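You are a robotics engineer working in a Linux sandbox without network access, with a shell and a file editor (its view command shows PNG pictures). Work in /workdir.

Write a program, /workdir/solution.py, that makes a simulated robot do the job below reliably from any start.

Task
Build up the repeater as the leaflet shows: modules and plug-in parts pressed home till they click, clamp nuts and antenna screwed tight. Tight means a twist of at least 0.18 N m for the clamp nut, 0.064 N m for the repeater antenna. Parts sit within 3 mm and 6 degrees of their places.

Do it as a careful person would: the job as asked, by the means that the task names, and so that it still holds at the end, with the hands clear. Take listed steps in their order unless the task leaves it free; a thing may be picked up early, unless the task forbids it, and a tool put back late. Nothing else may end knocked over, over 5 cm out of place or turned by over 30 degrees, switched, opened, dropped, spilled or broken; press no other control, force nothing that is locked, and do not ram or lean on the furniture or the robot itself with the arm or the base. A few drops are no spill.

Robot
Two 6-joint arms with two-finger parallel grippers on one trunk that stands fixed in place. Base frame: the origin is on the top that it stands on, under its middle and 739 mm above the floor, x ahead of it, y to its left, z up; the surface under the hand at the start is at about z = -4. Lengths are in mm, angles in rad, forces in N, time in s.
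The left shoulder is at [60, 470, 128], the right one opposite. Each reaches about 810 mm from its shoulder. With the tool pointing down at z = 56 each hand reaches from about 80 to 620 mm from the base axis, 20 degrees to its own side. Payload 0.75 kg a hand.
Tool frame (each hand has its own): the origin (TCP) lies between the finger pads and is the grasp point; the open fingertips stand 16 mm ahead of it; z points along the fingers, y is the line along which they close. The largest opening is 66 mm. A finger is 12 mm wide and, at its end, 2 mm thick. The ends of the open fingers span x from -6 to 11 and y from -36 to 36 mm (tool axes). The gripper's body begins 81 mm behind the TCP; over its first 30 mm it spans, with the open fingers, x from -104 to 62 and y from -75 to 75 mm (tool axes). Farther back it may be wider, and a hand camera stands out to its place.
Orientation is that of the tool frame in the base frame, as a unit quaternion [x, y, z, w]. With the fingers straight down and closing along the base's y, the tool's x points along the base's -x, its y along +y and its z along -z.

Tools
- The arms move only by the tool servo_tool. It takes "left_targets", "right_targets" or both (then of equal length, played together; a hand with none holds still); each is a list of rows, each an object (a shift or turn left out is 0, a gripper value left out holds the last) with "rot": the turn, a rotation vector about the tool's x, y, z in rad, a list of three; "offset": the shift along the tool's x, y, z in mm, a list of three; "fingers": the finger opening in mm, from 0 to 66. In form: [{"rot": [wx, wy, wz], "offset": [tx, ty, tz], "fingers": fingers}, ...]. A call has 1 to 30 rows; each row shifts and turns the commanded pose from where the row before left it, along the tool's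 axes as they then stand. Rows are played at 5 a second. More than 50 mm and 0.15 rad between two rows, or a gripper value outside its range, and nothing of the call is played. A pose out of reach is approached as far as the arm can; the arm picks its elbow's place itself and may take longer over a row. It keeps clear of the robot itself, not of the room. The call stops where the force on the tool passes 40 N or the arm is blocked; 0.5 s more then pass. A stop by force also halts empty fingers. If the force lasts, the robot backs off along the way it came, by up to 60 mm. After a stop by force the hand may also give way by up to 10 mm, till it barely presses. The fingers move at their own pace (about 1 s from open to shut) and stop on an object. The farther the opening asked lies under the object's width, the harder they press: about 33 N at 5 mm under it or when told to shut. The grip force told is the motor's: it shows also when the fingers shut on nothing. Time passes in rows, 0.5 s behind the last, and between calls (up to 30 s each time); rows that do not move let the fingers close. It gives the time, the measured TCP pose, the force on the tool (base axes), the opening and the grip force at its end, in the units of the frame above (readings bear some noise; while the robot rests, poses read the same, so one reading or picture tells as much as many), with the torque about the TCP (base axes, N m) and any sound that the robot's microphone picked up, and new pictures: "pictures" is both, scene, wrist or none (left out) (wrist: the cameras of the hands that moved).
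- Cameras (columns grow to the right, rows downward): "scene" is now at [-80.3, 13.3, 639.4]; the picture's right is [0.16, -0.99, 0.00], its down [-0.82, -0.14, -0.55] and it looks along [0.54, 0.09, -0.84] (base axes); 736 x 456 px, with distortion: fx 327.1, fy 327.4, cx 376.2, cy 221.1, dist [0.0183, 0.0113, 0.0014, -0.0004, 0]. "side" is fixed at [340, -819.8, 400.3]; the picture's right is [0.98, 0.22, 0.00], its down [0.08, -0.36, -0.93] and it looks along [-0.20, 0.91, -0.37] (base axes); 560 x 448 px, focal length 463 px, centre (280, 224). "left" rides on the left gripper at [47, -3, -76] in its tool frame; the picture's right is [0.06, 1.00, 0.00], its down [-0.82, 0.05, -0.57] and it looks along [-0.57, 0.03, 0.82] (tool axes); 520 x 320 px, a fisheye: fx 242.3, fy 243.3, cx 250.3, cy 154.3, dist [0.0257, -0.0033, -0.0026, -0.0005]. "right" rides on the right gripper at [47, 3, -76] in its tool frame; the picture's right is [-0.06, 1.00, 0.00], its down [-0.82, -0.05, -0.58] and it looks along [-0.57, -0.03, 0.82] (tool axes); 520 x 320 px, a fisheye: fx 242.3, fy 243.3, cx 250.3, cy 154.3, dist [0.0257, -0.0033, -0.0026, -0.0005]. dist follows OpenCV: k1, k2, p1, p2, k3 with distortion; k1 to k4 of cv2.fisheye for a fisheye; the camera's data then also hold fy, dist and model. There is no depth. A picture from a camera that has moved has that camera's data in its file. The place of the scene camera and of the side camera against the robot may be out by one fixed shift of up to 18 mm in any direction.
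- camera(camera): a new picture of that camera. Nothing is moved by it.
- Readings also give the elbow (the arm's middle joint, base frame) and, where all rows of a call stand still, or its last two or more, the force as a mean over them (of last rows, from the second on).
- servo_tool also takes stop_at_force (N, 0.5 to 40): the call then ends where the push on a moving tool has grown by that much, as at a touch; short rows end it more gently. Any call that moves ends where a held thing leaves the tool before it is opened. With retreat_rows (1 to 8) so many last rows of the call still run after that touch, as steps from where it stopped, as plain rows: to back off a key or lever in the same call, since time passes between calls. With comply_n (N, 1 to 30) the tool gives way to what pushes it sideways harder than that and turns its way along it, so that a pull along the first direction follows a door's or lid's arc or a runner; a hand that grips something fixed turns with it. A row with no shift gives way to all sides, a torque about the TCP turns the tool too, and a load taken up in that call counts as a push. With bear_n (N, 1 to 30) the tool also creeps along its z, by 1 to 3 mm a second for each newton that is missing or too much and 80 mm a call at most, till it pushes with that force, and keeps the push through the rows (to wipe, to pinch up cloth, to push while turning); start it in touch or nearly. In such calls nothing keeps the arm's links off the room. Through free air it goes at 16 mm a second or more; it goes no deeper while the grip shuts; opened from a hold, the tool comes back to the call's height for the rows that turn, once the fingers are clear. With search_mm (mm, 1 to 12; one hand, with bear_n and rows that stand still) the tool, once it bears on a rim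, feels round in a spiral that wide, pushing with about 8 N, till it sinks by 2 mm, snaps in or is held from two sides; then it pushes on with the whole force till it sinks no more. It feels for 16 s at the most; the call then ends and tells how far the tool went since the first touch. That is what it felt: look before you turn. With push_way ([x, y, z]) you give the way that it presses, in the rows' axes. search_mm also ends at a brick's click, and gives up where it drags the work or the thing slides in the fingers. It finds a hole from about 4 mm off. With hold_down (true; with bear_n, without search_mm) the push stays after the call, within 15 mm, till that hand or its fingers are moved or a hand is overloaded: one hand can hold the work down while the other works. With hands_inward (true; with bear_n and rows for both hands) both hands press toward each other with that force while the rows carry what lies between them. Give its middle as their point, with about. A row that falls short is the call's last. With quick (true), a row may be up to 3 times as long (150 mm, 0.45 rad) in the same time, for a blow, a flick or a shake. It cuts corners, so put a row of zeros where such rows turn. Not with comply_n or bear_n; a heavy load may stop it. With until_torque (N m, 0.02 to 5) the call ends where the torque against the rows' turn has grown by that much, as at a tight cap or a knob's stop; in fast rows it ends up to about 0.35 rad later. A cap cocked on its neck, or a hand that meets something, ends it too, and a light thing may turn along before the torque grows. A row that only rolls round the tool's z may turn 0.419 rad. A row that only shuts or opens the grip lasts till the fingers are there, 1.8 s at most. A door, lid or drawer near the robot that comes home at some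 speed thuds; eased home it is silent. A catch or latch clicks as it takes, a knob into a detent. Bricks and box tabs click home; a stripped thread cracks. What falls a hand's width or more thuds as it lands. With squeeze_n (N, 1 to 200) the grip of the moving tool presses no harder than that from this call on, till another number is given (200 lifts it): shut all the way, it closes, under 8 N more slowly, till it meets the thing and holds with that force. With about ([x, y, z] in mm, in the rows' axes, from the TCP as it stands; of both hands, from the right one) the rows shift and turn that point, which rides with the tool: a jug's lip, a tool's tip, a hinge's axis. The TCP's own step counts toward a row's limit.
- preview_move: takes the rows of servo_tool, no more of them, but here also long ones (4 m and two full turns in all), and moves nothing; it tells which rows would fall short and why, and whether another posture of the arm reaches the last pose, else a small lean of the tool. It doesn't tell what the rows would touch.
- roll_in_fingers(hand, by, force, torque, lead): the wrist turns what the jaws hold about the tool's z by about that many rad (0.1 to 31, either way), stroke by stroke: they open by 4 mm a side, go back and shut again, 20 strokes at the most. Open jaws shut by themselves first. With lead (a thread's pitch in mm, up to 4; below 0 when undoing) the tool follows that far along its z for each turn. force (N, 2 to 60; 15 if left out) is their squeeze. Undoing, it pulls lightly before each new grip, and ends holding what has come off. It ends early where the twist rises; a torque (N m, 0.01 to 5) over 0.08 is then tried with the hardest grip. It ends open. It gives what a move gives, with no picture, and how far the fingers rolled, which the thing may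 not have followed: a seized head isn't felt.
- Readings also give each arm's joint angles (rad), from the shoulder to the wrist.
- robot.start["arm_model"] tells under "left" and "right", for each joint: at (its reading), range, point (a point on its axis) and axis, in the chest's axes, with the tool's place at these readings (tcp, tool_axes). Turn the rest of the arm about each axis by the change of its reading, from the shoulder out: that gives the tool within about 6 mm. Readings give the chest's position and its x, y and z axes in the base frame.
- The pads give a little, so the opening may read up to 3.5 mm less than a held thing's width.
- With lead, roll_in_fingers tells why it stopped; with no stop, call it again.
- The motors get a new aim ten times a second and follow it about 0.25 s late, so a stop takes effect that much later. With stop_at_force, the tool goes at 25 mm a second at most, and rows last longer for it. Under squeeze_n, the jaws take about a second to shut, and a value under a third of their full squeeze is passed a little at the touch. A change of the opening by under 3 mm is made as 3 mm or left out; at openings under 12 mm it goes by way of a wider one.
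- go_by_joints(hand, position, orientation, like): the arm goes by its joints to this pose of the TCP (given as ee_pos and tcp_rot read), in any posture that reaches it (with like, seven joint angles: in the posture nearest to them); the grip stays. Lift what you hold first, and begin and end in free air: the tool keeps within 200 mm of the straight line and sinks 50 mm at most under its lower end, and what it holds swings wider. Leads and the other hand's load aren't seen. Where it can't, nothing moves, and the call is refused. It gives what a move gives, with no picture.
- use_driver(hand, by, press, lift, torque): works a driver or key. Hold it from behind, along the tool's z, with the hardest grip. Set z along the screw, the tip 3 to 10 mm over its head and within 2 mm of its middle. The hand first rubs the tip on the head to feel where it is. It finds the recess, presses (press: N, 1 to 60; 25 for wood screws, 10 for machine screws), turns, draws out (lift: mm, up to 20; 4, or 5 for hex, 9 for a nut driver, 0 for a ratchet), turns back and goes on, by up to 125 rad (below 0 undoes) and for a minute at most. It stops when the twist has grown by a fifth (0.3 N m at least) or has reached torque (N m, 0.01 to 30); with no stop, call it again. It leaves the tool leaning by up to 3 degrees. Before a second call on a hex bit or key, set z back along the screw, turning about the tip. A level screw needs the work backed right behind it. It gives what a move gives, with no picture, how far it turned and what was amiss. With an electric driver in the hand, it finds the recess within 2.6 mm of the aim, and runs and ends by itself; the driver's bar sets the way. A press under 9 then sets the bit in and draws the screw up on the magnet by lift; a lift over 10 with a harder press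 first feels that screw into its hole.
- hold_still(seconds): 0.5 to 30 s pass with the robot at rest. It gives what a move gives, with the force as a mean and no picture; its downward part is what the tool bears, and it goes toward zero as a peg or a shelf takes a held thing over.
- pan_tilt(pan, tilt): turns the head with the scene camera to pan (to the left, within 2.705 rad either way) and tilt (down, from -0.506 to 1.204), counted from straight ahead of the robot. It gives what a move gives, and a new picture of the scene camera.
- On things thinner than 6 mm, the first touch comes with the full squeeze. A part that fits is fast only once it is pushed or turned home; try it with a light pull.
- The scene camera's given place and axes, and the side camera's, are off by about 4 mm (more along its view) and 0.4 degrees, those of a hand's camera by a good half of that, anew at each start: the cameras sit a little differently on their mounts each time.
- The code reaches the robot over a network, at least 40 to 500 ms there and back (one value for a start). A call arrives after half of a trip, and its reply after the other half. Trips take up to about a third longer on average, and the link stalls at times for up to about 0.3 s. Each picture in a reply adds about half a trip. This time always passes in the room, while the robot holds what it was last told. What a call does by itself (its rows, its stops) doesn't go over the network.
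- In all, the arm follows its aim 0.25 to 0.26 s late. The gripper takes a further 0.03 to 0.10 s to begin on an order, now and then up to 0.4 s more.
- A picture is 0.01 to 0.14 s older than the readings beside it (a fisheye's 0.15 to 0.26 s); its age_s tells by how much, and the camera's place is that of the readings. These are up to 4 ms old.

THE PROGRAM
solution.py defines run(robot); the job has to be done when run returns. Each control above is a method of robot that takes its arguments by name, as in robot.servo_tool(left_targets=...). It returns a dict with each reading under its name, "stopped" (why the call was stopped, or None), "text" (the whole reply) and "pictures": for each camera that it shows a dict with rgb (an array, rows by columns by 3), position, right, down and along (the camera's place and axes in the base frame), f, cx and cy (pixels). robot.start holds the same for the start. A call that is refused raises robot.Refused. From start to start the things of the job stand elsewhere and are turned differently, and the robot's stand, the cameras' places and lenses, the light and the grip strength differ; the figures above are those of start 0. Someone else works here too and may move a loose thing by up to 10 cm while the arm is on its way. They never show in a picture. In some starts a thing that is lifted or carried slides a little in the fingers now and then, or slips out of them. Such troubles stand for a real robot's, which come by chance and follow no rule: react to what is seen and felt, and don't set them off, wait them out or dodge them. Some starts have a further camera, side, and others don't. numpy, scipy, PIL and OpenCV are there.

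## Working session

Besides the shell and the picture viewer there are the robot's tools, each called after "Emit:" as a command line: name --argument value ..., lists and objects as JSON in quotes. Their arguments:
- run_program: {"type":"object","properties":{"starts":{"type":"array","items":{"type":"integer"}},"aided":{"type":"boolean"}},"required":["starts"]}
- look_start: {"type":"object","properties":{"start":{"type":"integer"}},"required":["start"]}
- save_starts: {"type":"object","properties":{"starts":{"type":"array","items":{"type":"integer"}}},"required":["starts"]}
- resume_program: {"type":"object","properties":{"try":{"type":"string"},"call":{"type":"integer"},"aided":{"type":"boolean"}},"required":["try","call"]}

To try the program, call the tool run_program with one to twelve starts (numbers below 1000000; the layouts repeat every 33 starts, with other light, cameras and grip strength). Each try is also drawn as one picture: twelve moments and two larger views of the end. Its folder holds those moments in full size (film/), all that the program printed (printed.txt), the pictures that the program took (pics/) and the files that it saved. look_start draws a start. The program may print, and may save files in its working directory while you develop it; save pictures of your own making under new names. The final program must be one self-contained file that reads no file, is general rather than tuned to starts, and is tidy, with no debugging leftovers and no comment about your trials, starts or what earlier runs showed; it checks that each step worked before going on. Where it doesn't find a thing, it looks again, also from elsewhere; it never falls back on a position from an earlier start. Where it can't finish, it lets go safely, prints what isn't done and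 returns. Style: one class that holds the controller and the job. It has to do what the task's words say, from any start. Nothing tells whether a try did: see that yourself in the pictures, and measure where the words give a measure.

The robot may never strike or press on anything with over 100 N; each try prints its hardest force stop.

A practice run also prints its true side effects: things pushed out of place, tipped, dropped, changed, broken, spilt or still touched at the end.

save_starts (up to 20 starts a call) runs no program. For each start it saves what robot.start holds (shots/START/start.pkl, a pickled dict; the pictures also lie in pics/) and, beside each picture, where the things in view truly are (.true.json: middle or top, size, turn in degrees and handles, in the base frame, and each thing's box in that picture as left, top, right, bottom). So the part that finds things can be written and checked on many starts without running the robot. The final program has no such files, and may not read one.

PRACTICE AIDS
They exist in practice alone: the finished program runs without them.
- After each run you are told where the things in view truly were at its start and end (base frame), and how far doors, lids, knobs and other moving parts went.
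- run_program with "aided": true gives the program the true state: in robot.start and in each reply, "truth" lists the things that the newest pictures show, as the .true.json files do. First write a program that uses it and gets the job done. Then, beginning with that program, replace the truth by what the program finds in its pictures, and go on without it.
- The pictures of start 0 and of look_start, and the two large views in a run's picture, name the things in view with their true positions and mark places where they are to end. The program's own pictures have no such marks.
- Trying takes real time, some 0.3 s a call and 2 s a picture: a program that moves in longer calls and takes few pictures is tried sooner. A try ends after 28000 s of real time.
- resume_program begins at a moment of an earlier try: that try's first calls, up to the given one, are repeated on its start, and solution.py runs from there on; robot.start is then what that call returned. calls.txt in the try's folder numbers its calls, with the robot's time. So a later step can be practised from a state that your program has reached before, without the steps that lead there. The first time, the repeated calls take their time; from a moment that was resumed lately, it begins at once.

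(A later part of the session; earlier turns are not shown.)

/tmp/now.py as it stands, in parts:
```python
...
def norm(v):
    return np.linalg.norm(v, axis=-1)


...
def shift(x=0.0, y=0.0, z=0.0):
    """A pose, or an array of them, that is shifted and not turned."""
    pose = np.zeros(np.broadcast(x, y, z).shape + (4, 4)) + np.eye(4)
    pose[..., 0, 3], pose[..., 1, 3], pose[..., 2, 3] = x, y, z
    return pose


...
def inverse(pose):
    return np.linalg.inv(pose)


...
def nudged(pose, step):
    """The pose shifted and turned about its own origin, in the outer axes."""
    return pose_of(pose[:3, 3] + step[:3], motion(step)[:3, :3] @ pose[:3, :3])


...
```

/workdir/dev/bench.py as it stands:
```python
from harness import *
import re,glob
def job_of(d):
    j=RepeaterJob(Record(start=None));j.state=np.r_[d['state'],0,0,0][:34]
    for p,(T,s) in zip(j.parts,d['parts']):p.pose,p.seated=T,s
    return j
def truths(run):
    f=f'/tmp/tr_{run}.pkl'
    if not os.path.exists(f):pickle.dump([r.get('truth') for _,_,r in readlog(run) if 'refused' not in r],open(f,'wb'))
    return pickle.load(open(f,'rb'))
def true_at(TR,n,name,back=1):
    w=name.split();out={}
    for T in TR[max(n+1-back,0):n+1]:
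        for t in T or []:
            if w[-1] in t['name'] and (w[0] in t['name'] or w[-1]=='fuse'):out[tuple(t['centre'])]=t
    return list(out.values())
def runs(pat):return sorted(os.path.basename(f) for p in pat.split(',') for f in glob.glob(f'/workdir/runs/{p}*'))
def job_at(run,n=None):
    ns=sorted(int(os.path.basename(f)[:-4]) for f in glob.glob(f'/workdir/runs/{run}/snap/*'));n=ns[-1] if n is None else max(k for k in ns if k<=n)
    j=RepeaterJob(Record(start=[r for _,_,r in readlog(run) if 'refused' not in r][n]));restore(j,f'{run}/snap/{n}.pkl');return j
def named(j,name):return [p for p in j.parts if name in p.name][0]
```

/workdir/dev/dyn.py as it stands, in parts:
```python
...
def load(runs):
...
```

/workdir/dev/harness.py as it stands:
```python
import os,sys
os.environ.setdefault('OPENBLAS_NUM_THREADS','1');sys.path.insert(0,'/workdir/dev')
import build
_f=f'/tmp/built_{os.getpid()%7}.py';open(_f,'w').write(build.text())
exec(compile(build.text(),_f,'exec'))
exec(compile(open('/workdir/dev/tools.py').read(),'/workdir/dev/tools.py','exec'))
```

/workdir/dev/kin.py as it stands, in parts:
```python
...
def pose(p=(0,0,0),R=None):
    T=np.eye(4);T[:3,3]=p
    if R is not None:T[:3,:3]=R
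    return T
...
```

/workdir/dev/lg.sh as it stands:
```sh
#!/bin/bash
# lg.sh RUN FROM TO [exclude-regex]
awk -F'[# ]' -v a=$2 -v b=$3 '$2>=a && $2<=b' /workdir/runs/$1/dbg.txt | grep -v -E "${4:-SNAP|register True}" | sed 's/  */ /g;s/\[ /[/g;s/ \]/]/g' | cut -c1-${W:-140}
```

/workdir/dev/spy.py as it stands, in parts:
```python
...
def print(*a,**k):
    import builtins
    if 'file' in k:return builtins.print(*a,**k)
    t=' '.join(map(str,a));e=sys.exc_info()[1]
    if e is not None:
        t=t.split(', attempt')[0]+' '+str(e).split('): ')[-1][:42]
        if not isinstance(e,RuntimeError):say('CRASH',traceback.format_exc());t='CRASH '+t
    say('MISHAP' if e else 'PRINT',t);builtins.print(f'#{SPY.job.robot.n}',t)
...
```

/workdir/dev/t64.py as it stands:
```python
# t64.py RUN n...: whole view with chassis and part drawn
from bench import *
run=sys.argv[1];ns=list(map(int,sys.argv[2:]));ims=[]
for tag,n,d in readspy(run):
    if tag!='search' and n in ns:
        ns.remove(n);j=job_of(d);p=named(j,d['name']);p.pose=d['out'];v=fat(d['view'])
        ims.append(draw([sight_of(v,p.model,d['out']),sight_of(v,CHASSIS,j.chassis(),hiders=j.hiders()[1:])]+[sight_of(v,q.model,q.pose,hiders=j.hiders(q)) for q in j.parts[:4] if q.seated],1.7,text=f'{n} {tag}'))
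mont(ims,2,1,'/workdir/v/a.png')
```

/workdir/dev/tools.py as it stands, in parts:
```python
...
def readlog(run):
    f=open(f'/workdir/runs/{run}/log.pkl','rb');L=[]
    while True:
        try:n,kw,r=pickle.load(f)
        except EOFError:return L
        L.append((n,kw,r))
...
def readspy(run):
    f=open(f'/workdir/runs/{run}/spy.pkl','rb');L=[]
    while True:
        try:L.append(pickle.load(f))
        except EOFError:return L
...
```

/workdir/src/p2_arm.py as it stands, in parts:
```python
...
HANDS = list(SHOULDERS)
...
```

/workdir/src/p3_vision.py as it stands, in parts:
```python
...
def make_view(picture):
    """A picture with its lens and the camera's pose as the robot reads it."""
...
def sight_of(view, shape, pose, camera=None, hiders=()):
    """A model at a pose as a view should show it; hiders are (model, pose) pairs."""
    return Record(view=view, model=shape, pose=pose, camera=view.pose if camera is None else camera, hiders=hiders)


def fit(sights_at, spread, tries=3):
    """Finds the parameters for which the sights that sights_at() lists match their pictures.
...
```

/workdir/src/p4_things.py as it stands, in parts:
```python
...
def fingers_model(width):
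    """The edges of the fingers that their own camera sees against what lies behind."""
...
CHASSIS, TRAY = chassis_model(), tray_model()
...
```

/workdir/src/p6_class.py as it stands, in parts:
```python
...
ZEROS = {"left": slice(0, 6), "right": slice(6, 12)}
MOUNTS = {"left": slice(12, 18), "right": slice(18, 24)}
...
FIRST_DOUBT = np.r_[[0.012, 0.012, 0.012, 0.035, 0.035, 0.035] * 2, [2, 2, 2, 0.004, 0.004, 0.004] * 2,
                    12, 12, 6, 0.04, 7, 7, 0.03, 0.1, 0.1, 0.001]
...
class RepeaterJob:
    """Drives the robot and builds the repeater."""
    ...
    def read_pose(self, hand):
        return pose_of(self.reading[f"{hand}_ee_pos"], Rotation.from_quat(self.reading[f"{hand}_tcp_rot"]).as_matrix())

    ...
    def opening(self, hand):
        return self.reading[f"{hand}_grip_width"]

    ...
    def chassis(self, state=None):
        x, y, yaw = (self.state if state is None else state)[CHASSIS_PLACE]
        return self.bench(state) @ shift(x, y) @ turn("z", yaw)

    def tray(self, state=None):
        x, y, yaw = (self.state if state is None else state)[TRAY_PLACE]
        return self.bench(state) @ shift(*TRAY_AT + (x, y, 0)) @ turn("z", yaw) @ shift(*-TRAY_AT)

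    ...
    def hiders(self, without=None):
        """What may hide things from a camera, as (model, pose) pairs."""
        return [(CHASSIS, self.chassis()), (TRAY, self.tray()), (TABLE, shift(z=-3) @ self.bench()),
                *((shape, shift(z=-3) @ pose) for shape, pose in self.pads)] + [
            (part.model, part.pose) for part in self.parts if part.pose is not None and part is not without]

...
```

View /workdir/v/a.png

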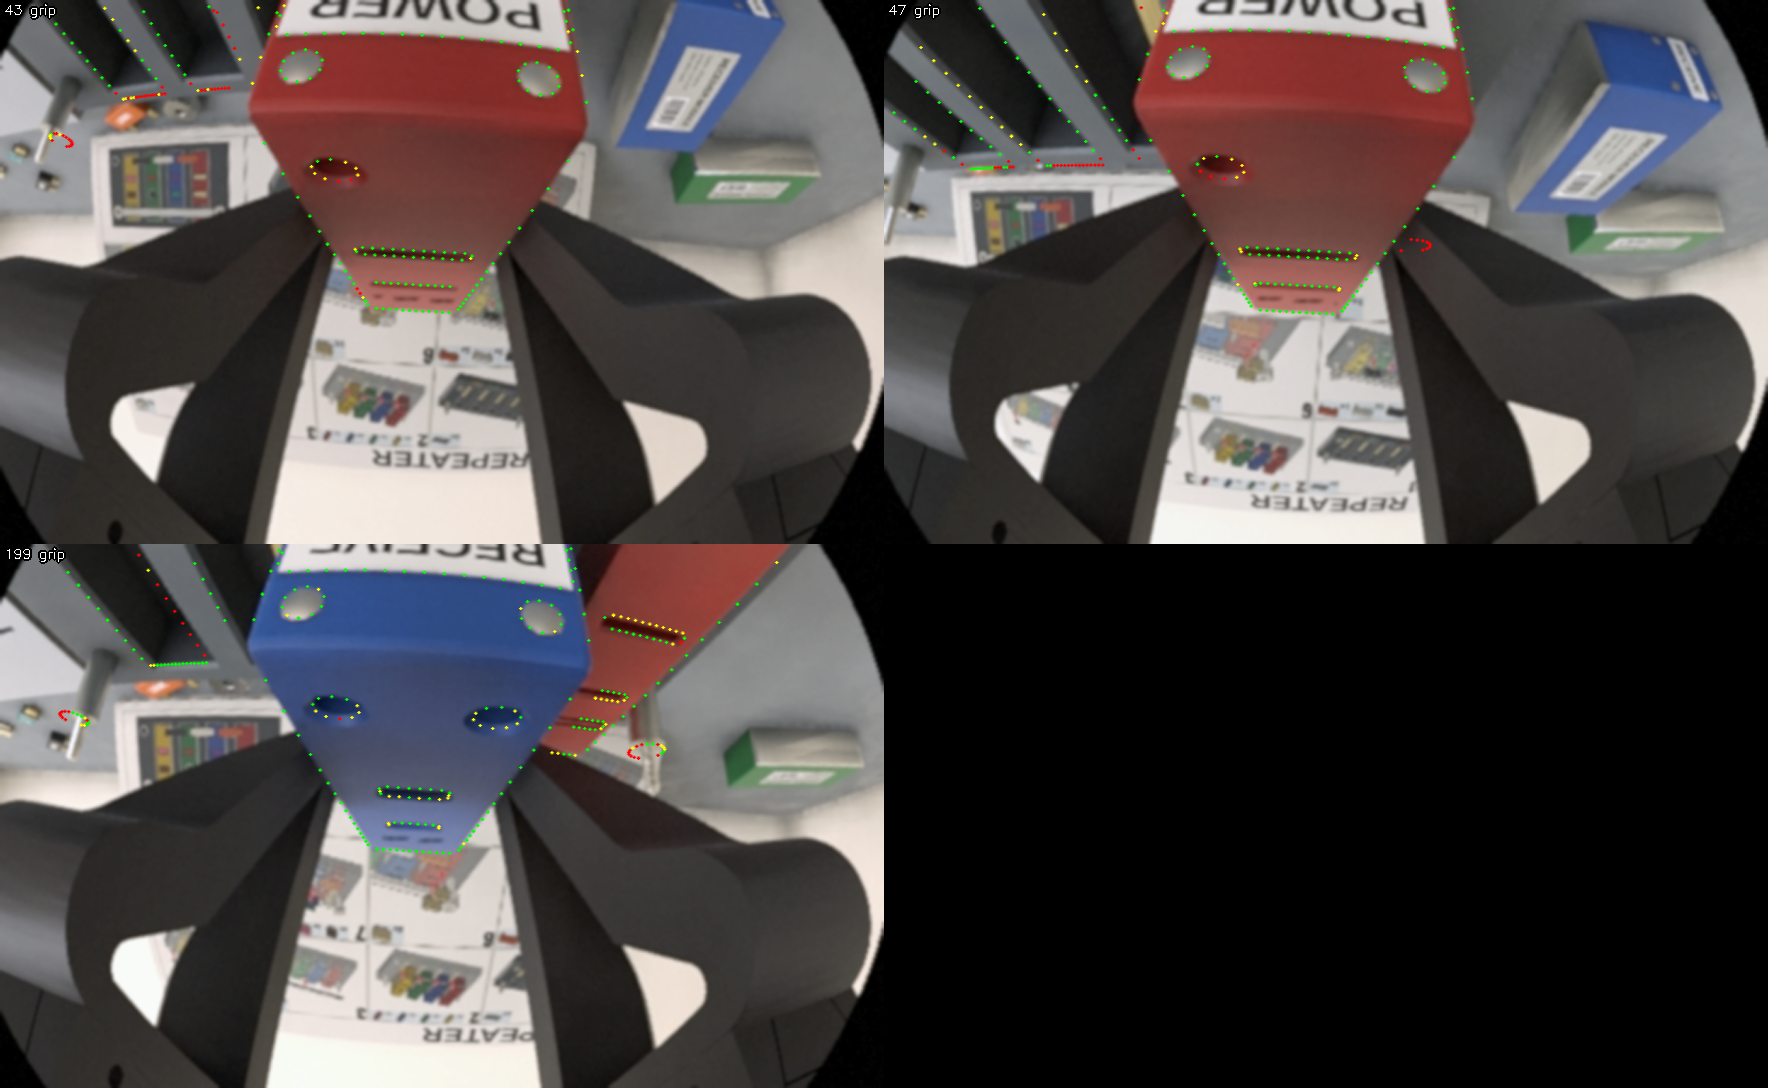

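```bash
cd /workdir/dev; cat > t65.py <<'EOF'
# t65.py RUN a b: loose re-registration (joint jitter) of logged views
from bench import *
run=sys.argv[1];a,b=map(int,sys.argv[2:4]);seen=set()
for tag,n,d in readspy(run):
    if tag!='search' and a<=n<=b and n not in seen:
        seen.add(n);j=job_of(d);p=named(j,d['name']);p.pose=d['out'];v=fat(d['view']);H=j.hiders();C=j.chassis()
        tool=v.pose@inverse(job_at(run,30).mounts['left']) if 0 else v.pose
        def S(x):
            cam=nudged(v.pose,x)
            return [sight_of(v,CHASSIS,C,cam,H[1:]),sight_of(v,TRAY,j.tray(),cam,H[:1]+H[2:])]+[sight_of(v,q.model,q.pose,cam,j.hiders(q)) for q in j.parts[:4] if q.seated]
        o=[]
        for sp in ([.3]*3+[.001]*3,[2]*3+[.02]*3):
            r=fit(S,np.array(sp),4);o.append(f'{r.share:.2f} {(r.x[:3]@C[:3,:3]).round(1)} {(r.x[3:]@v.pose[:3,:3]*1000).round()}')
        if r.sought.sum()>40:print(n,tag,d['name'][:6],int(r.sought.sum()),*o, 'gaze',(v.pose[:3,2]@C[:3,:3]).round(1))
EOF
python t65.py 029_start249 22 232 | awk 'NR<7 || NR>15'
```

```text
23 rec power  54 0.89 [-0.  0. -0.] [-0.  0.  0.] 0.93 [-0.2 -0.1 -0.3] [-11.  -1.   6.] gaze [ 0.3  0.8 -0.5]
43 grip power  46 0.43 [-0.2 -0.1 -0.3] [0. 0. 1.] 0.89 [-0.9  3.   2.8] [-22.   9.  15.] gaze [-0.   1.  -0.3]
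44 grip power  65 0.61 [-0.1 -0.1 -0.1] [0. 0. 0.] 0.78 [-0.5  1.9  1.9] [-28.  24.   4.] gaze [-0.   1.  -0.3]
47 grip power  73 0.47 [0.3 0.  0.3] [-0. -0. -0.] 0.74 [0.5 2.6 0.9] [-27.  24.  -6.] gaze [-0.   1.  -0.2]
52 grip power  71 0.49 [0.2 0.  0.1] [-0. -0. -0.] 0.80 [1.5 2.4 1.4] [-36.  30.  11.] gaze [-0.   1.  -0.3]
57 grip power  75 0.49 [0.1 0.  0.1] [-0. -0. -0.] 0.75 [-0.4  2.2  1.4] [-29.  21.   1.] gaze [-0.   1.  -0.3]
107 grip power  60 0.57 [ 0.2 -0.3 -0.3] [ 1. -0.  1.] 0.76 [-0.6  3.6  0.2] [-36.  33. -10.] gaze [-0.   1.  -0.2]
112 grip power  72 0.63 [ 0.2 -0.1  0. ] [ 0. -0. -0.] 0.65 [-0.  -0.2 -0.1] [ 0. -1. -2.] gaze [-0.   1.  -0.2]
132 grip power  189 0.64 [-0.7  0.3  0.1] [-1.  1. -1.] 0.74 [-1.   2.8  2.7] [-2.  2.  9.] gaze [-0.   0.6 -0.8]
133 grip power  180 0.51 [-0.4  0.   0.2] [-0.  1.  0.] 0.63 [-0.1  1.1  1.7] [-14.   9.  -2.] gaze [-0.   0.6 -0.8]
136 grip power  183 0.50 [-0.3  0.1  0.3] [-0.  0. -0.] 0.59 [0.4 1.4 1.2] [-34.  13. -12.] gaze [-0.   0.6 -0.8]
141 grip power  187 0.51 [-0.1 -0.1  0.2] [-0. -0. -0.] 0.64 [-0.3  1.5  1. ] [-11.   2.  -1.] gaze [-0.   0.6 -0.8]
146 grip power  187 0.50 [-0.1  0.   0.2] [-0. -0. -0.] 0.61 [0.1 1.5 0.9] [-29.   5.  -8.] gaze [-0.   0.5 -0.9]
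151 grip power  201 0.49 [0.1 0.1 0.2] [-0. -0. -0.] 0.51 [1.6 2.  1.9] [-4.  5. 19.] gaze [-0.   0.4 -0.9]
156 grip power  195 0.46 [ 0.1 -0.   0.3] [-0. -0. -0.] 0.52 [-0.3  0.2  0.6] [-6.  0. -7.] gaze [-0.   0.4 -0.9]
161 grip power  219 0.46 [0.2 0.3 0.2] [-0. -1. -1.] 0.47 [-0.9  0.4 -0.4] [ 1. -7. -5.] gaze [-0.   0.3 -1. ]
166 grip power  222 0.45 [0.1 0.2 0.2] [-0. -1. -0.] 0.44 [-0.6  0.6  0.1] [-1. -5.  1.] gaze [-0.   0.2 -1. ]
170 check_seat power  172 0.79 [-0.1 -0.1  0.1] [ 0. -0.  1.] 0.81 [-0.   0.2  0.5] [-2. -0.  4.] gaze [-0.   0.2 -1. ]
179 rec receiv 44 0.71 [ 0.1 -1.5  0.2] [2. 0. 2.] 0.81 [ 1.1 -1.4 -1.9] [ 7. -2.  4.] gaze [-0.1  0.2 -1. ]
196 grip receiv 41 0.26 [ 0.  -0.5  0. ] [1. 1. 1.] 0.81 [-0.1 -1.9 -1. ] [16. -7.  6.] gaze [ 0.1 -0.3 -1. ]
198 grip receiv 62 0.20 [-0.3 -0.1 -0.1] [0. 0. 1.] 0.84 [2.9 5.1 1.3] [-16.  23.  10.] gaze [-0.   1.  -0.3]
199 grip receiv 132 0.58 [-0.2  0.1  0.2] [-0.  0. -0.] 0.59 [-0.6 -1.4 -0.9] [-12.  -3.   0.] gaze [-0.   1.  -0.3]
202 grip receiv 211 0.49 [-0.1 -0.2  0.1] [-1.  0.  0.] 0.59 [-0.4 -2.2  1. ] [ -2. -16.  -3.] gaze [-0.   1.  -0.2]
207 grip receiv 185 0.56 [-0.1 -0.2  0.2] [-1.  0. -0.] 0.58 [-1.2 -1.   0.6] [ -7.  -8. -14.] gaze [-0.   1.  -0.2]
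212 grip receiv 201 0.53 [-0.   0.   0.1] [-1.  0. -0.] 0.57 [-0.9 -0.7  0.4] [ -5. -10. -11.] gaze [-0.   1.  -0.2]
217 grip receiv 200 0.55 [-0.  -0.   0.1] [-1.  0. -0.] 0.58 [-1.  -0.8  0.4] [ -6. -10. -12.] gaze [-0.   1.  -0.2]
222 grip receiv 197 0.52 [0.1 0.1 0.1] [-1.  0.  0.] 0.56 [-0.7 -0.6  0.6] [ -4.  -9. -11.] gaze [-0.   1.  -0.2]
227 grip receiv 211 0.65 [-0.1  0.1  0.2] [-1.  0.  0.] 0.70 [ 0.2 -1.1  1.5] [  4. -11.  -4.] gaze [-0.   1.  -0.2]
232 grip receiv 201 0.61 [-0.1  0.  -0.1] [-0.  0. -0.] 0.66 [-0.6 -1.3  0.9] [  3. -16.  -5.] gaze [-0.   1.  -0.2]
```

```bash
cd /workdir/dev; python t64.py 029_start249 132 136 19 196;  W=100 ./lg.sh 029_start249 118 460 'SNAP| grip |found|SEARCH' | grep -E "register|PLAN" | awk '!/few/' | sed 's/register//' | cut -c1-75 | awk 'NR<22||NR>36' | head -60
```

```text
#126 299 PLAN power module left w32 c0.0 g0.0 1>0 seat
#132 318  True [0.58, 0.95] [144.0, 22.0] [2.8 0.5 -1.2 0.2 -0.3 0.2] [1.3 
#133 320  True [0.66, 0.37] [124.0, 7.0] [0.5 0.8 0.1 0.1 -0. 0.] [1.5 1.8 
#136 325  True [0.69, 0.17] [122.0, 5.0] [0.3 0.5 0.3 0. -0. 0.] [1.6 1.8 -
#141 333  True [0.72, 0.15] [114.0, 6.0] [0.2 0.3 0.4 -0. -0. 0.] [1.7 1.8 
#146 340  True [0.75, 0.19] [116.0, 5.0] [0.2 0.2 0.4 -0. -0. 0.] [1.8 1.7 
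#151 348  True [0.75, 0.0] [112.0, 2.0] [0.2 0. 0.3 -0. -0. 0.] [1.7 1.6 0.
#156 355  True [0.75, 0.0] [110.0, 2.0] [0.3 0.1 0.6 -0.1 -0.1 0.] [1.8 1.5
#161 363  True [0.76, 0.0] [119.0, 1.0] [0.5 0.1 0.6 -0.1 -0.1 0.1] [1.7 1.
#166 370  True [0.78, 0.0] [118.0, 0.0] [0.3 0. 0.5 -0.1 -0.1 0.] [1.7 1. 0
#170 378  True [0.77, 0.93] [154.0, 18.0] [-0.8 -0.4 0.3 0. 0.1 -0.2] [1.9 
#180 402 PLAN receiver module left w60 c5.2 g0.0 -40>50 [-320. -100. 60.]
#191 430 PLAN receiver module left w32 c0.6 g0.0 50>-40 seat
#198 452  False [0.38, 0.89, 0.01] [40.0, 18.0, 29.0] [0. 0. 0. 0. 0. 0.] [
#199 454  True [0.53, 0.35, 0.71] [50.0, 20.0, 69.0] [0.9 0.9 0.3 0.1 -0. 0
#202 460  True [0.54, 0.94, 0.64] [48.0, 16.0, 81.0] [-0.3 0.1 0.4 -0. -0.1
#207 467  True [0.51, 0.92, 0.78] [51.0, 14.0, 73.0] [-0.1 0. 0.5 -0. -0.1 
#212 474  True [0.54, 0.92, 0.73] [55.0, 13.0, 76.0] [0. -0.1 0.3 -0.1 -0. 
#217 481  True [0.55, 0.93, 0.74] [48.0, 15.0, 84.0] [-0.1 -0. 0.2 -0. -0.1
#222 488  True [0.58, 0.89, 0.73] [54.0, 12.0, 76.0] [0.2 -0.1 0.3 -0. -0.1
#227 495  True [0.52, 0.94, 0.78] [51.0, 17.0, 97.0] [0.2 0.1 0.3 0. -0.1 0
#325 702  True [0.49, 0.93, 0.82, 0.51] [36.0, 42.0, 104.0, 61.0] [0.2 1.9 
#326 705  True [0.46, 0.96, 0.87, 0.74] [81.0, 35.0, 87.0, 126.0] [-0.1 0.4
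#329 711  True [0.55, 0.93, 0.89, 0.77] [81.0, 45.0, 74.0, 119.0] [0.4 -0.4
#334 718  True [0.73, 0.91, 0.87, 0.75] [92.0, 44.0, 90.0, 114.0] [-0.1 -0.
#339 725  True [0.75, 0.93, 0.87, 0.72] [88.0, 42.0, 89.0, 116.0] [-0.1 -0.
#344 732  True [0.78, 0.93, 0.88, 0.72] [102.0, 45.0, 90.0, 114.0] [-0. -0.
#349 740  True [0.81, 0.94, 0.89, 0.73] [118.0, 46.0, 89.0, 113.0] [-0.2 -0
#353 747  True [0.86, 0.95, 0.93, 0.79] [173.0, 60.0, 100.0, 113.0] [-0.6 0
#361 766  True [0.54, 0.0, 0.68, 0.65, 0.29] [36.0, 0.0, 52.0, 26.0, 3.0] [
#362 771  True [0.74, 0.73, 0.74, 0.68, 0.66] [76.0, 12.0, 98.0, 67.0, 58.0
#366 790  True [0.75, 0.72, 0.73, 0.68, 0.64] [77.0, 13.0, 99.0, 68.0, 59.0
#368 805  False [0.32, 0.0, 0.52, 0.47, 0.43] [13.0, 0.0, 57.0, 24.0, 12.0]
#370 815 PLAN transmitter module left w60 c5.5 g0.0 19>-70 [-320. 140. 60.]
#382 852 PLAN transmitter module left w32 c0.6 g0.0 50>-40 seat
#390 878  True [0.76, 0.95, 0.83, 0.73, 0.75] [7.0, 40.0, 54.0, 85.0, 25.0]
#391 881  True [0.57, 0.95, 0.8, 0.79, 0.5] [6.0, 46.0, 47.0, 64.0, 66.0] [
#394 886  True [0.02, 0.97, 0.81, 0.8, 0.66] [1.0, 60.0, 31.0, 45.0, 81.0] 
#398 893  True [0.82, 0.97, 0.89, 0.86, 0.79] [10.0, 66.0, 60.0, 145.0, 102
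#407 913  True [0.51, 0.5, 0.87, 0.84, 0.78, 0.0] [68.0, 38.0, 105.0, 98.0,
#407 913 PLAN clamp bar left w16 c0.3 g0.3 0>0 seat
#413 929  True [0.35, 0.77, 0.0, 0.83, 0.73, 0.61] [18.0, 20.0, 0.0, 92.0, 
#414 931  True [0.0, 0.63, 0.0, 0.83, 0.63, 0.88] [0.0, 20.0, 0.0, 107.0, 5
#417 936  True [0.0, 0.72, 0.0, 0.7, 0.67, 0.78] [0.0, 21.0, 0.0, 110.0, 47
#421 943  True [0.0, 0.92, 0.0, 0.79, 0.7, 0.66] [0.0, 41.0, 0.0, 111.0, 89
#422 948  True [0.61, 0.92, 0.0, 0.0, 0.89, 0.74] [23.0, 20.0, 0.0, 0.0, 14
#424 956 PLAN left clamp nut left w25 c0.5 g0.0 -15>-15 seat
#430 971  True [0.0, 0.75, 0.86, 0.79, 0.82, 0.74] [0.0, 3.0, 30.0, 40.0, 3
#431 973  True [0.0, 0.67, 0.67, 0.81, 0.87, 0.0] [0.0, 2.0, 55.0, 51.0, 28
#434 978  True [0.0, 0.0, 0.67, 0.77, 0.75, 0.0] [0.0, 0.0, 60.0, 54.0, 25.
#438 984  True [0.0, 0.86, 0.82, 0.87, 0.89, 0.52] [0.0, 6.0, 48.0, 45.0, 3
#439 989  True [0.3, 0.0, 0.94, 0.89, 0.62, 0.0] [9.0, 0.0, 95.0, 37.0, 6.0
```

View /workdir/v/a.png

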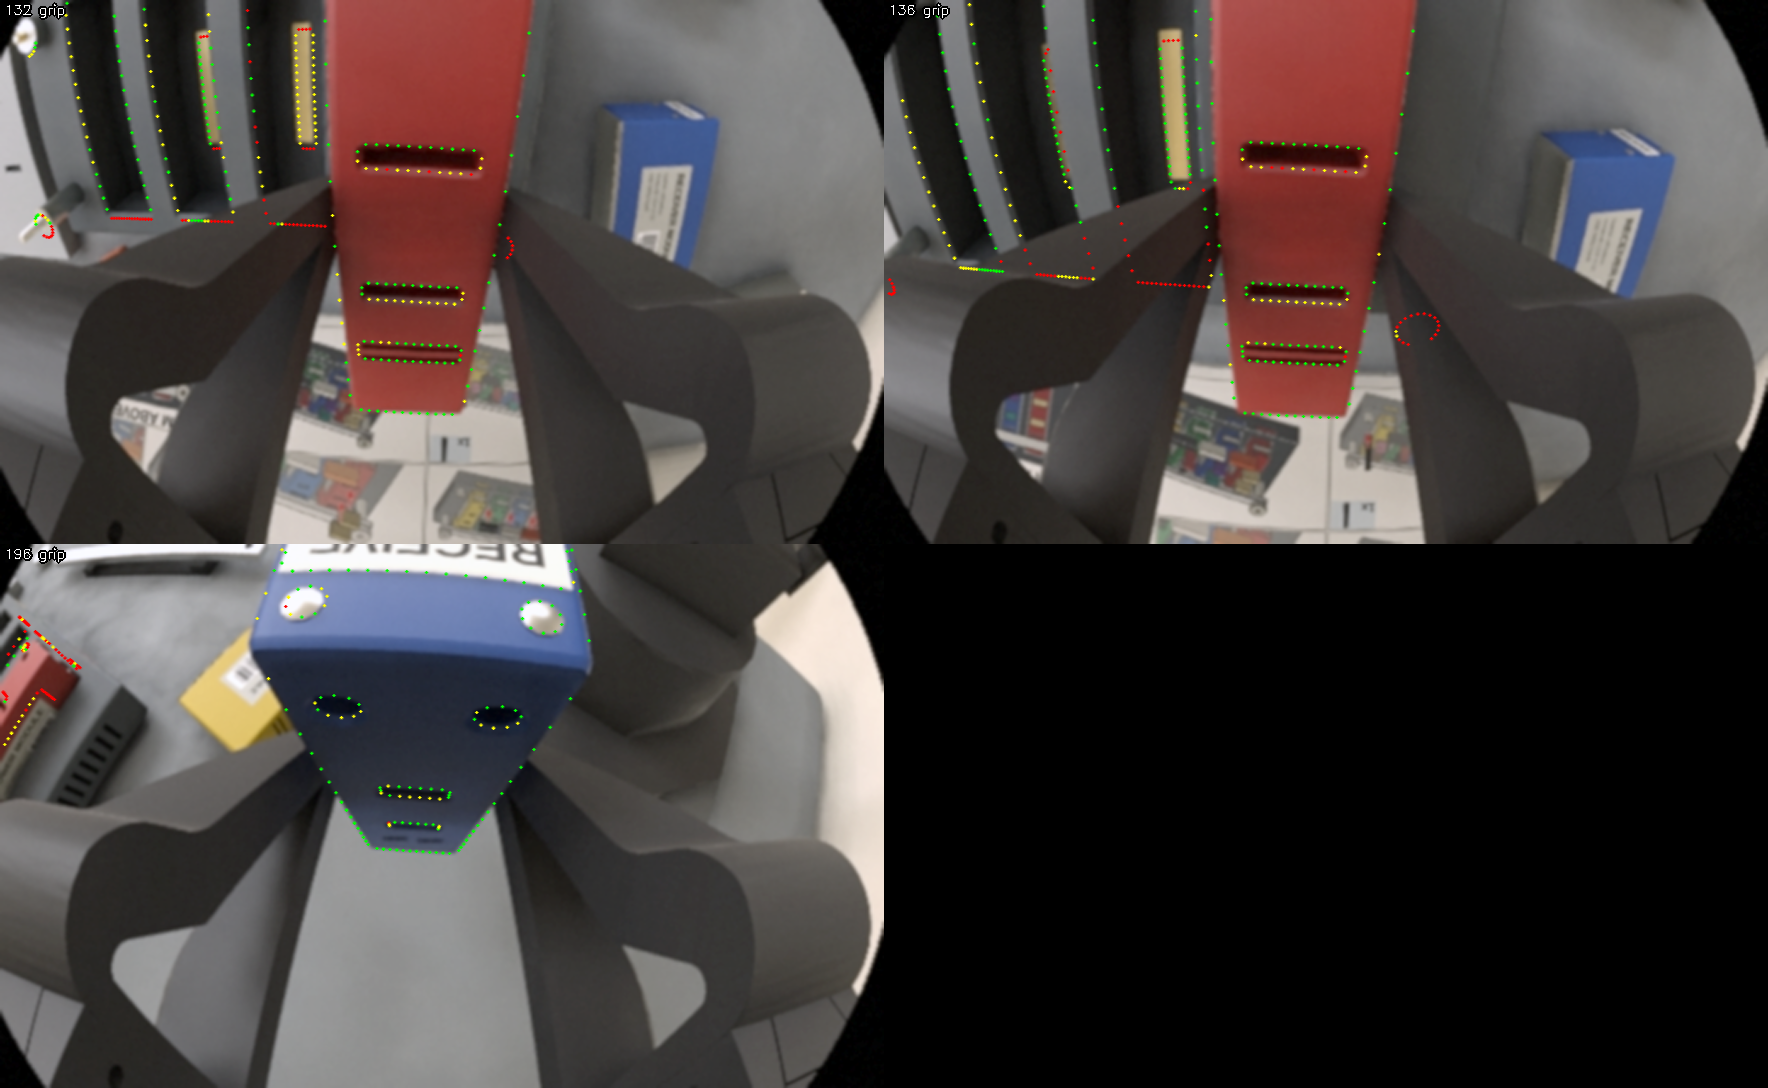

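```bash
cd /workdir/dev; sed -n '/^def fit/,/^def plan_of/p' ../src/p3_vision.py; cat > t66.py <<'EOF'
# t66.py RUNS: mount from first picture vs. from survey views
from bench import *
for run in runs(sys.argv[1]):
    j=job_at(run,25);e=job_at(run);d=[d for t,n,d in itertools.islice(readspy(run),3) if t=='search'][0];U=np.array([1,1,1,1e3,1e3,1e3])
    V=[fat(v) for v in d['views']][1:]
    for hand,vs in (('right',V[:5]),('left',V[5:])):
        own=MOUNTS[hand];F=fingers_model(66.0);out=[]
        for v in vs:
            yy,xx=np.indices(v.rgb.shape[:2]);v.clear=np.hypot(xx-v.centre[0],yy-v.centre[1])<1.09*v.focal[0];v.slopes={}
            r=fit(lambda x:[sight_of(v,F,np.eye(4),nudged(j.mounts[hand],x))],FIRST_DOUBT[own]);out.append(np.r_[r.x*U,r.share])
        out=np.array(out);print(run[-3:],hand[0],(j.state[own]*U).round(1),'views',np.median(out,0).round(1),'sd',out.std(0)[:3].round(1),'end',(e.state[own]*U).round(1)[:3],'dz',abs((e.state-j.state)[ZEROS[hand]]*1e3).max().round())
EOF
python t66.py 029,028 | sed 's/  */ /g'
```

```text
def fit(sights_at, spread, tries=3):
    """Finds the parameters for which the sights that sights_at() lists match their pictures.

    The spread tells how far the parameters may be from zero: one deviation for each, or a
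    root of their covariance. The share in the result is the part of the edges that was found.
    """
    root = np.diag(spread) if np.ndim(spread) == 1 else np.asarray(spread)
    size = root.shape[1]

    def relative(scaled):
        return [inverse(sight.camera) @ sight.pose for sight in sights_at(root @ scaled)]

    base = relative(np.zeros(size))
    moves = np.stack([[difference(a, b) * 1e3 for a, b in zip(relative(1e-3 * axis), base)]
                      for axis in np.eye(size)], -1)

    def settle(scaled):
        for reach in (6, 4, 3, 2.5, 2.5):
            tolerance = max(0.3 * reach, 0.8)
            stiffness, pull = np.zeros((size, size)), np.zeros(size)
            found, sought = [], []
            for sight, move in zip(sights_at(root @ scaled), moves):
                line = outline(sight)
                sought.append(line.weights.sum())
                if not len(line.pixels):
                    found.append(0.0)
                    continue
                gaps, clarity = find_edges(sight.view, line, np.full(len(line.pixels), reach))
                slopes = np.einsum("ni,nij->nj", line.normals, line.flow) @ move
                weights = line.weights * clarity / (1 + (gaps / tolerance) ** 2) ** (1 if reach > 3 else 2)
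                weights = weights / (0.25 + 0.01 * weights.sum())
                stiffness += slopes.T @ (slopes * weights[:, None])
                pull += slopes.T @ (gaps * weights)
                found.append((line.weights * clarity / (1 + (gaps / 1.2) ** 4)).sum())
            scaled = scaled + np.linalg.solve(stiffness + np.eye(size), pull - scaled)
        found, sought = np.array(found), np.array(sought)
        return Record(x=root @ scaled, cov=root @ np.linalg.inv(stiffness + np.eye(size)) @ root.T,
                      share=found.sum() / (sought.sum() + 1), shares=found / (sought + 1),
                      found=found, sought=sought, strain=np.linalg.norm(scaled))

    sights = sights_at(np.zeros(len(root)))
    lines = [outline(sight) for sight in sights]
    guesses = [np.zeros(size)]
    if tries and sum(len(line.pixels) for line in lines):
        guesses = rough_guesses(sights, lines, [line.flow @ move for line, move in zip(lines, moves)], tries)
    return max(map(settle, guesses), key=lambda result: result.share - 0.004 * result.strain ** 2)



def plan_of(view, frame, xs, ys):
231 r [ 1.5 -0.6 -4.4 -0. -0.2 -0. ] views [ 1.6 -0.5 -4.6 1. 0.3 0.1 0.9] sd [0. 0. 0.1] end [ 1.2 -0.1 -4.8] dz 4.0
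231 l [ 0.7 0.1 -0.1 -1.4 -0.2 -1.5] views [ 0.8 0.1 -0.3 -1. 0.9 -1.4 0.9] sd [0. 0.1 0.1] end [ 0.4 0.1 -0.2] dz 6.0
233 r [-1.1 0. 2.3 -1.9 -2.9 -0.1] views [-1.3 0.1 2.2 -0. 0.3 -0.5 0.9] sd [0. 0. 0.] end [-1.9 0.4 1.5] dz 4.0
233 l [-0.6 -0.4 0.5 -7.9 -1.8 1.3] views [-0.7 -0. 0.4 -3.8 0.2 3.1 0.9] sd [0. 0. 0.1] end [-1.2 -0.6 0.4] dz 5.0
235 r [-1.4 -1. 3.5 -0.1 -5.6 4.8] views [-1.6 -1.2 3.3 0.7 -1.3 3. 1. ] sd [0. 0. 0.] end [-2. -0.8 3.3] dz 1.0
235 l [ 1.4 -1.3 1.9 -2. -3.5 2.9] views [ 1.3 -1.4 1.6 -2.3 0.6 2.7 0.9] sd [0. 0.1 0.1] end [ 0.8 -1.1 1.6] dz 3.0
244 r [-2.2 3. 2.4 -5.2 -4.1 1.7] views [-2.5 3.2 2.5 -2.4 -1.8 1.9 0.9] sd [0. 0. 0.] end [-2.7 3.2 2.9] dz 5.0
244 l [-2.3 1.2 2.6 -3.6 -2.1 0.4] views [-2.3 1.3 2.7 -2.7 -0.8 0.9 0.9] sd [0. 0. 0.] end [-3.3 1.2 3.3] dz 6.0
245 r [ 3.7 1. -1.9 1.4 -2.6 -2.6] views [ 3.5 1. -1.9 1.3 0.4 -2.4 0.9] sd [0. 0. 0.] end [ 3.3 1.1 -2.5] dz 6.0
245 l [-0.2 -1.8 1.4 -4.2 -4.7 1.1] views [-0.4 -1.6 1. -1.2 -0.1 1.3 0.9] sd [0. 0.1 0.1] end [-0.6 -1.8 1.2] dz 2.0
246 r [ 2.1 0.1 1.3 0.5 -4.4 0.9] views [ 1.8 -0. 1.2 0.8 0.5 -0.8 1. ] sd [0. 0. 0.] end [1.3 0.3 0.6] dz 5.0
246 l [-2.9 1.3 -1. 2.6 -4.3 -2.7] views [-3.1 1.1 -1. 0.1 -1.5 -2.2 0.9] sd [0. 0. 0.1] end [-3.3 1.5 -0.6] dz 4.0
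247 r [ 0.4 1.4 -0.5 -0.4 -1.3 2.4] views [ 0.3 1.2 -0.6 -0.2 0.6 1.2 0.9] sd [0. 0.1 0. ] end [ 0. 1.8 -1.3] dz 6.0
247 l [ 0.2 -0.7 6.2 3.7 -4.2 -2.5] views [-0. -0.8 5.9 3. 1.1 -3.2 0.9] sd [0.1 0.2 0.4] end [-0.3 -0.3 6.1] dz 3.0
248 r [ 0.3 -1.6 1.5 1.4 -6.4 2.4] views [-0.1 -1.8 1.3 0.9 -0.9 0.8 0.9] sd [0. 0.1 0.1] end [-0.5 -1.5 0.5] dz 3.0
248 l [ 1.6 -1.1 -2.2 -1.9 -2.6 -2.9] views [ 1.5 -0.9 -2.4 0.3 0.3 -2.1 0.9] sd [0. 0. 0.] end [ 0.7 -0.9 -2.6] dz 5.0
256 r [-2.2 0.6 0.1 -2.8 -5.2 1.2] views [-2.4 0.6 -0. -0.5 -1. -0.9 0.9] sd [0. 0. 0.] end [-2.7 1. -0.4] dz 4.0
256 l [-0.7 1.9 3. 1.2 -2.1 -1.7] views [-0.8 1.7 2.8 -0.5 0.2 -1.9 0.9] sd [0.1 0.1 0.1] end [-1.4 2. 3.2] dz 5.0
249 r [ 0.3 1.1 3.7 -0.2 -4.7 1. ] views [-0. 1.1 3.6 -0.2 0.5 0.9 0.9] sd [0. 0. 0.] end [-0.2 1.6 3.2] dz 6.0
249 l [-0.9 -0.5 2.5 1.2 -5.7 -8.6] views [-2. 2.4 4.5 -2.9 0.7 2.8 0.7] sd [0.5 1.3 1.6] end [-3.1 1.7 7.1] dz 7.0
250 r [-0.1 -1. 4.4 -3.7 -4.5 -2. ] views [-0.3 -0.7 4.3 0.5 -0.9 -1.1 1. ] sd [0. 0. 0.1] end [-0.7 -1.3 4.3] dz 7.0
250 l [ 1.3 0.5 -0.3 0.5 -1.3 3.2] views [ 1.2 0.2 -0.3 -1.7 0.5 1.6 0.9] sd [0. 0. 0.2] end [ 0.6 0.6 -0.8] dz 4.0
251 r [-0.8 2.6 0.2 -2.1 -3. 4. ] views [-1. 2.4 0.1 -2.2 -0.3 2.3 1. ] sd [0. 0.1 0.1] end [-1.4 3.1 -0.5] dz 8.0
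251 l [-0.6 3.9 4.2 -1.9 -5.3 1.5] views [-0.8 3.7 4. -2.9 -0.7 0.8 0.9] sd [0. 0.1 0.1] end [-1.2 4.2 4.4] dz 6.0
252 r [ 0.5 1.1 0.4 1.2 -0.5 -3.7] views [ 0.5 1.1 0.3 2.8 0.6 -4.5 0.9] sd [0. 0. 0.] end [0.1 1.2 0.6] dz 3.0
252 l [-0.5 0.1 2. -1. -3.4 -3.3] views [-0.6 0.1 1.7 -0.3 -0.3 -3. 0.8] sd [0. 0. 0.1] end [-1.1 0.2 2.2] dz 3.0
253 r [-1. -1.1 2.2 0.9 -7.9 2.4] views [-1.5 -1.3 2.2 1.6 -1.7 -0.1 0.9] sd [0. 0.1 0.1] end [-1.7 -0.7 1.9] dz 4.0
253 l [-0.9 -0.2 0.1 -3.2 -4.4 -3.4] views [-1.1 0.1 -0. -1. -0.5 -2. 0.9] sd [0. 0. 0.] end [-1.3 0.2 0.5] dz 7.0
254 r [ 2.7 0.2 0.1 -1.5 -7.5 2.1] views [ 2.2 0. 0. -1.4 -0.4 0.9 0.9] sd [0. 0. 0.1] end [ 2.3 0.1 -0.5] dz 3.0
254 l [ 1.4 -3.2 -1.6 -3.2 -3.4 -1.7] views [ 1.1 -2.9 -1.6 0.1 0.3 -0.7 0.9] sd [0. 0. 0.] end [ 1.3 -3.4 -1.2] dz 3.0
255 r [ 1.9 1.5 0.4 -0.7 -7.4 0.4] views [ 1.5 1.5 0. -0.8 -0.7 0.1 1. ] sd [0. 0. 0.1] end [ 1.9 1.8 -0.5] dz 4.0
255 l [-2.7 3.2 3.8 0.1 -6.7 -2.2] views [-3. 3.1 3.4 -0.8 -1.4 -2.3 0.9] sd [0. 0.1 0.1] end [-4. 3.4 3.9] dz 5.0
281 r [ 1.5 0.9 -0.9 -0.8 -7.9 4.3] views [ 1.1 0.8 -1.1 -1.4 -1.4 2.9 0.9] sd [0. 0. 0.1] end [ 1.2 1.1 -1.3] dz 1.0
281 l [ 0. -0.3 -0.8 -5.7 -2.5 -0.5] views [-0.1 0. -1. -2.7 -0.1 0.7 0.9] sd [0. 0.1 0. ] end [-0.5 -0.3 -0.9] dz 5.0
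289 r [ 0.4 0.6 0.8 -3.3 -2.1 3.1] views [ 0.3 0.5 0.8 -1.6 0.8 1.1 0.9] sd [0. 0.1 0. ] end [0. 0.8 0.2] dz 4.0
289 l [-4.6 -0.4 5.9 1.4 -3.3 -3.3] views [-4.2 -0.4 4. 1.2 -0.4 -3. 0.8] sd [1.4 1.4 3.5] end [-5.3 0. 6.5] dz 3.0
```

```bash
cd /workdir/dev; sed -n '/^def rough_guesses/,/^def sight_of/p' ../src/p3_vision.py; cat > t67.py <<'EOF'
from bench import *
S=[(f.split('/')[3],pickle.load(open(f,'rb'))) for f in sorted(glob.glob('/workdir/shots/*/start.pkl'))]+[(r[-3:],next(iter(readlog(r)))[2]) for r in runs('028,029')]
U=np.array([1,1,1,1e3,1e3,1e3]);low=[];t=0
for name,st in S:
    if 'pictures' not in st or not st['pictures'] or 'rgb' not in st['pictures']['left']:
        import json;run=runs('*start'+name)[-1];st['pictures']={h:{**json.load(open(f'/workdir/runs/{run}/pics/000_{h}.json')),'rgb':cv2.imread(f'/workdir/runs/{run}/pics/000_{h}.png')[...,::-1]} for h in HANDS}
    j=RepeaterJob(Record(start=st))
    for hand in HANDS:
        v=make_view(st['pictures'][hand]);m=inverse(j.read_pose(hand))@v.pose;F=fingers_model(j.opening(hand));sp=FIRST_DOUBT[MOUNTS[hand]]
        a=fit(lambda x:[sight_of(v,F,np.eye(4),nudged(m,x))],sp);t0=time.time()
        R=[]
        for z in range(-9,13,3):
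            r=fit(lambda x:[sight_of(v,F,np.eye(4),nudged(m@shift(z=z),x))],sp,4);r.x[:3]+=m[:3,2]*z;R.append(r)
        b=max(R,key=lambda r:r.share-0.004*r.strain**2);low.append(b.share);t+=time.time()-t0
        if norm(a.x[:3]-b.x[:3])>.5 or b.share<.8:print(name,hand,round(a.share,2),(a.x*U).round(1),round(b.share,2),(b.x*U).round(1))
print(np.sort(low)[:8].round(2),len(low),t/len(low))
EOF
python t67.py
```

```text
def rough_guesses(sights, lines, flows, count):
    """The likeliest parameters, from a grid along the directions that move the picture most."""
    flow = np.concatenate(flows)
    _, sizes, ways = np.linalg.svd(flow.reshape(-1, flow.shape[-1]) / np.sqrt(len(flow)), full_matrices=False)
    wide = min(int((sizes > 1.6).sum()), 4)
    if not wide:
        return [np.zeros(flow.shape[-1])]
    pitch = max(2.2, (np.prod(5 * sizes[:wide]) / 24000) ** (1 / wide))
    axes = [np.arange(-int(2.6 * size / pitch), int(2.6 * size / pitch) + 1) * pitch for size in sizes[:wide]]
    grid = np.stack(np.meshgrid(*axes), -1).reshape(-1, wide)
    grid = grid[np.linalg.norm(grid / sizes[:wide], axis=1) <= 2.9]
    trials = (grid / sizes[:wide]) @ ways[:wide]
    score, skip = np.zeros(len(trials)), 1 + len(flow) // 170
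    for sight, line, flow in zip(sights, lines, flows):
        score += agreement(sight.view, line, np.tensordot(trials, flow[::skip], (1, 2)), skip)
    score = score / (sum(line.weights.sum() for line in lines) + 1e-9) - 0.006 * dot(trials, trials)
    guesses, floor = [], 0.7 * score.max()
    while len(guesses) < count and (not guesses or score.max() > floor):
        best = score.argmax()
        guesses.append(trials[best])
        score[np.linalg.norm(grid - grid[best], axis=1) < 2.5 * pitch] = -np.inf
    return guesses


def sight_of(view, shape, pose, camera=None, hiders=()):
11 left 0.78 [-1.3  1.3  1.8 -1.6  0.7 -1.1] 0.78 [-1.3  1.4  1.8 -1.4  0.5 -1.1]
15 left 0.79 [-1.5  1.3  2.1 -1.9  0.4 -1.7] 0.79 [-1.5  1.3  2.2 -2.   0.2 -1.6]
18 right 0.8 [-1.9 -0.   0.2 -0.4  0.3  0.1] 0.8 [-1.9 -0.   0.2 -0.4  0.3  0.1]
22 left 0.76 [-3.2  1.2  2.1 -1.7 -0.5 -0.6] 0.76 [-3.2  1.2  2.1 -1.7 -0.4 -0.5]
30 left 0.55 [-2.4 -2.7  0.3  1.4 -1.   2.9] 0.79 [-5.1 -0.6  6.9  2.1 -1.  -0.8]
38 left 0.79 [-2.1 -0.  -0.9  0.1 -0.3 -2.5] 0.79 [-2.1 -0.  -0.9  0.1 -0.3 -2.5]Traceback (most recent call last):
  File "/workdir/dev/t67.py", line 9, in <module>
    v=make_view(st['pictures'][hand]);m=inverse(j.read_pose(hand))@v.pose;F=fingers_model(j.opening(hand));sp=FIRST_DOUBT[MOUNTS[hand]]
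  File "/tmp/built_3.py", line 242, in make_view
    v, u = np.indices(rgb.shape[:2])
    ^^^^
ValueError: not enough values to unpack (expected 2, got 1)
```

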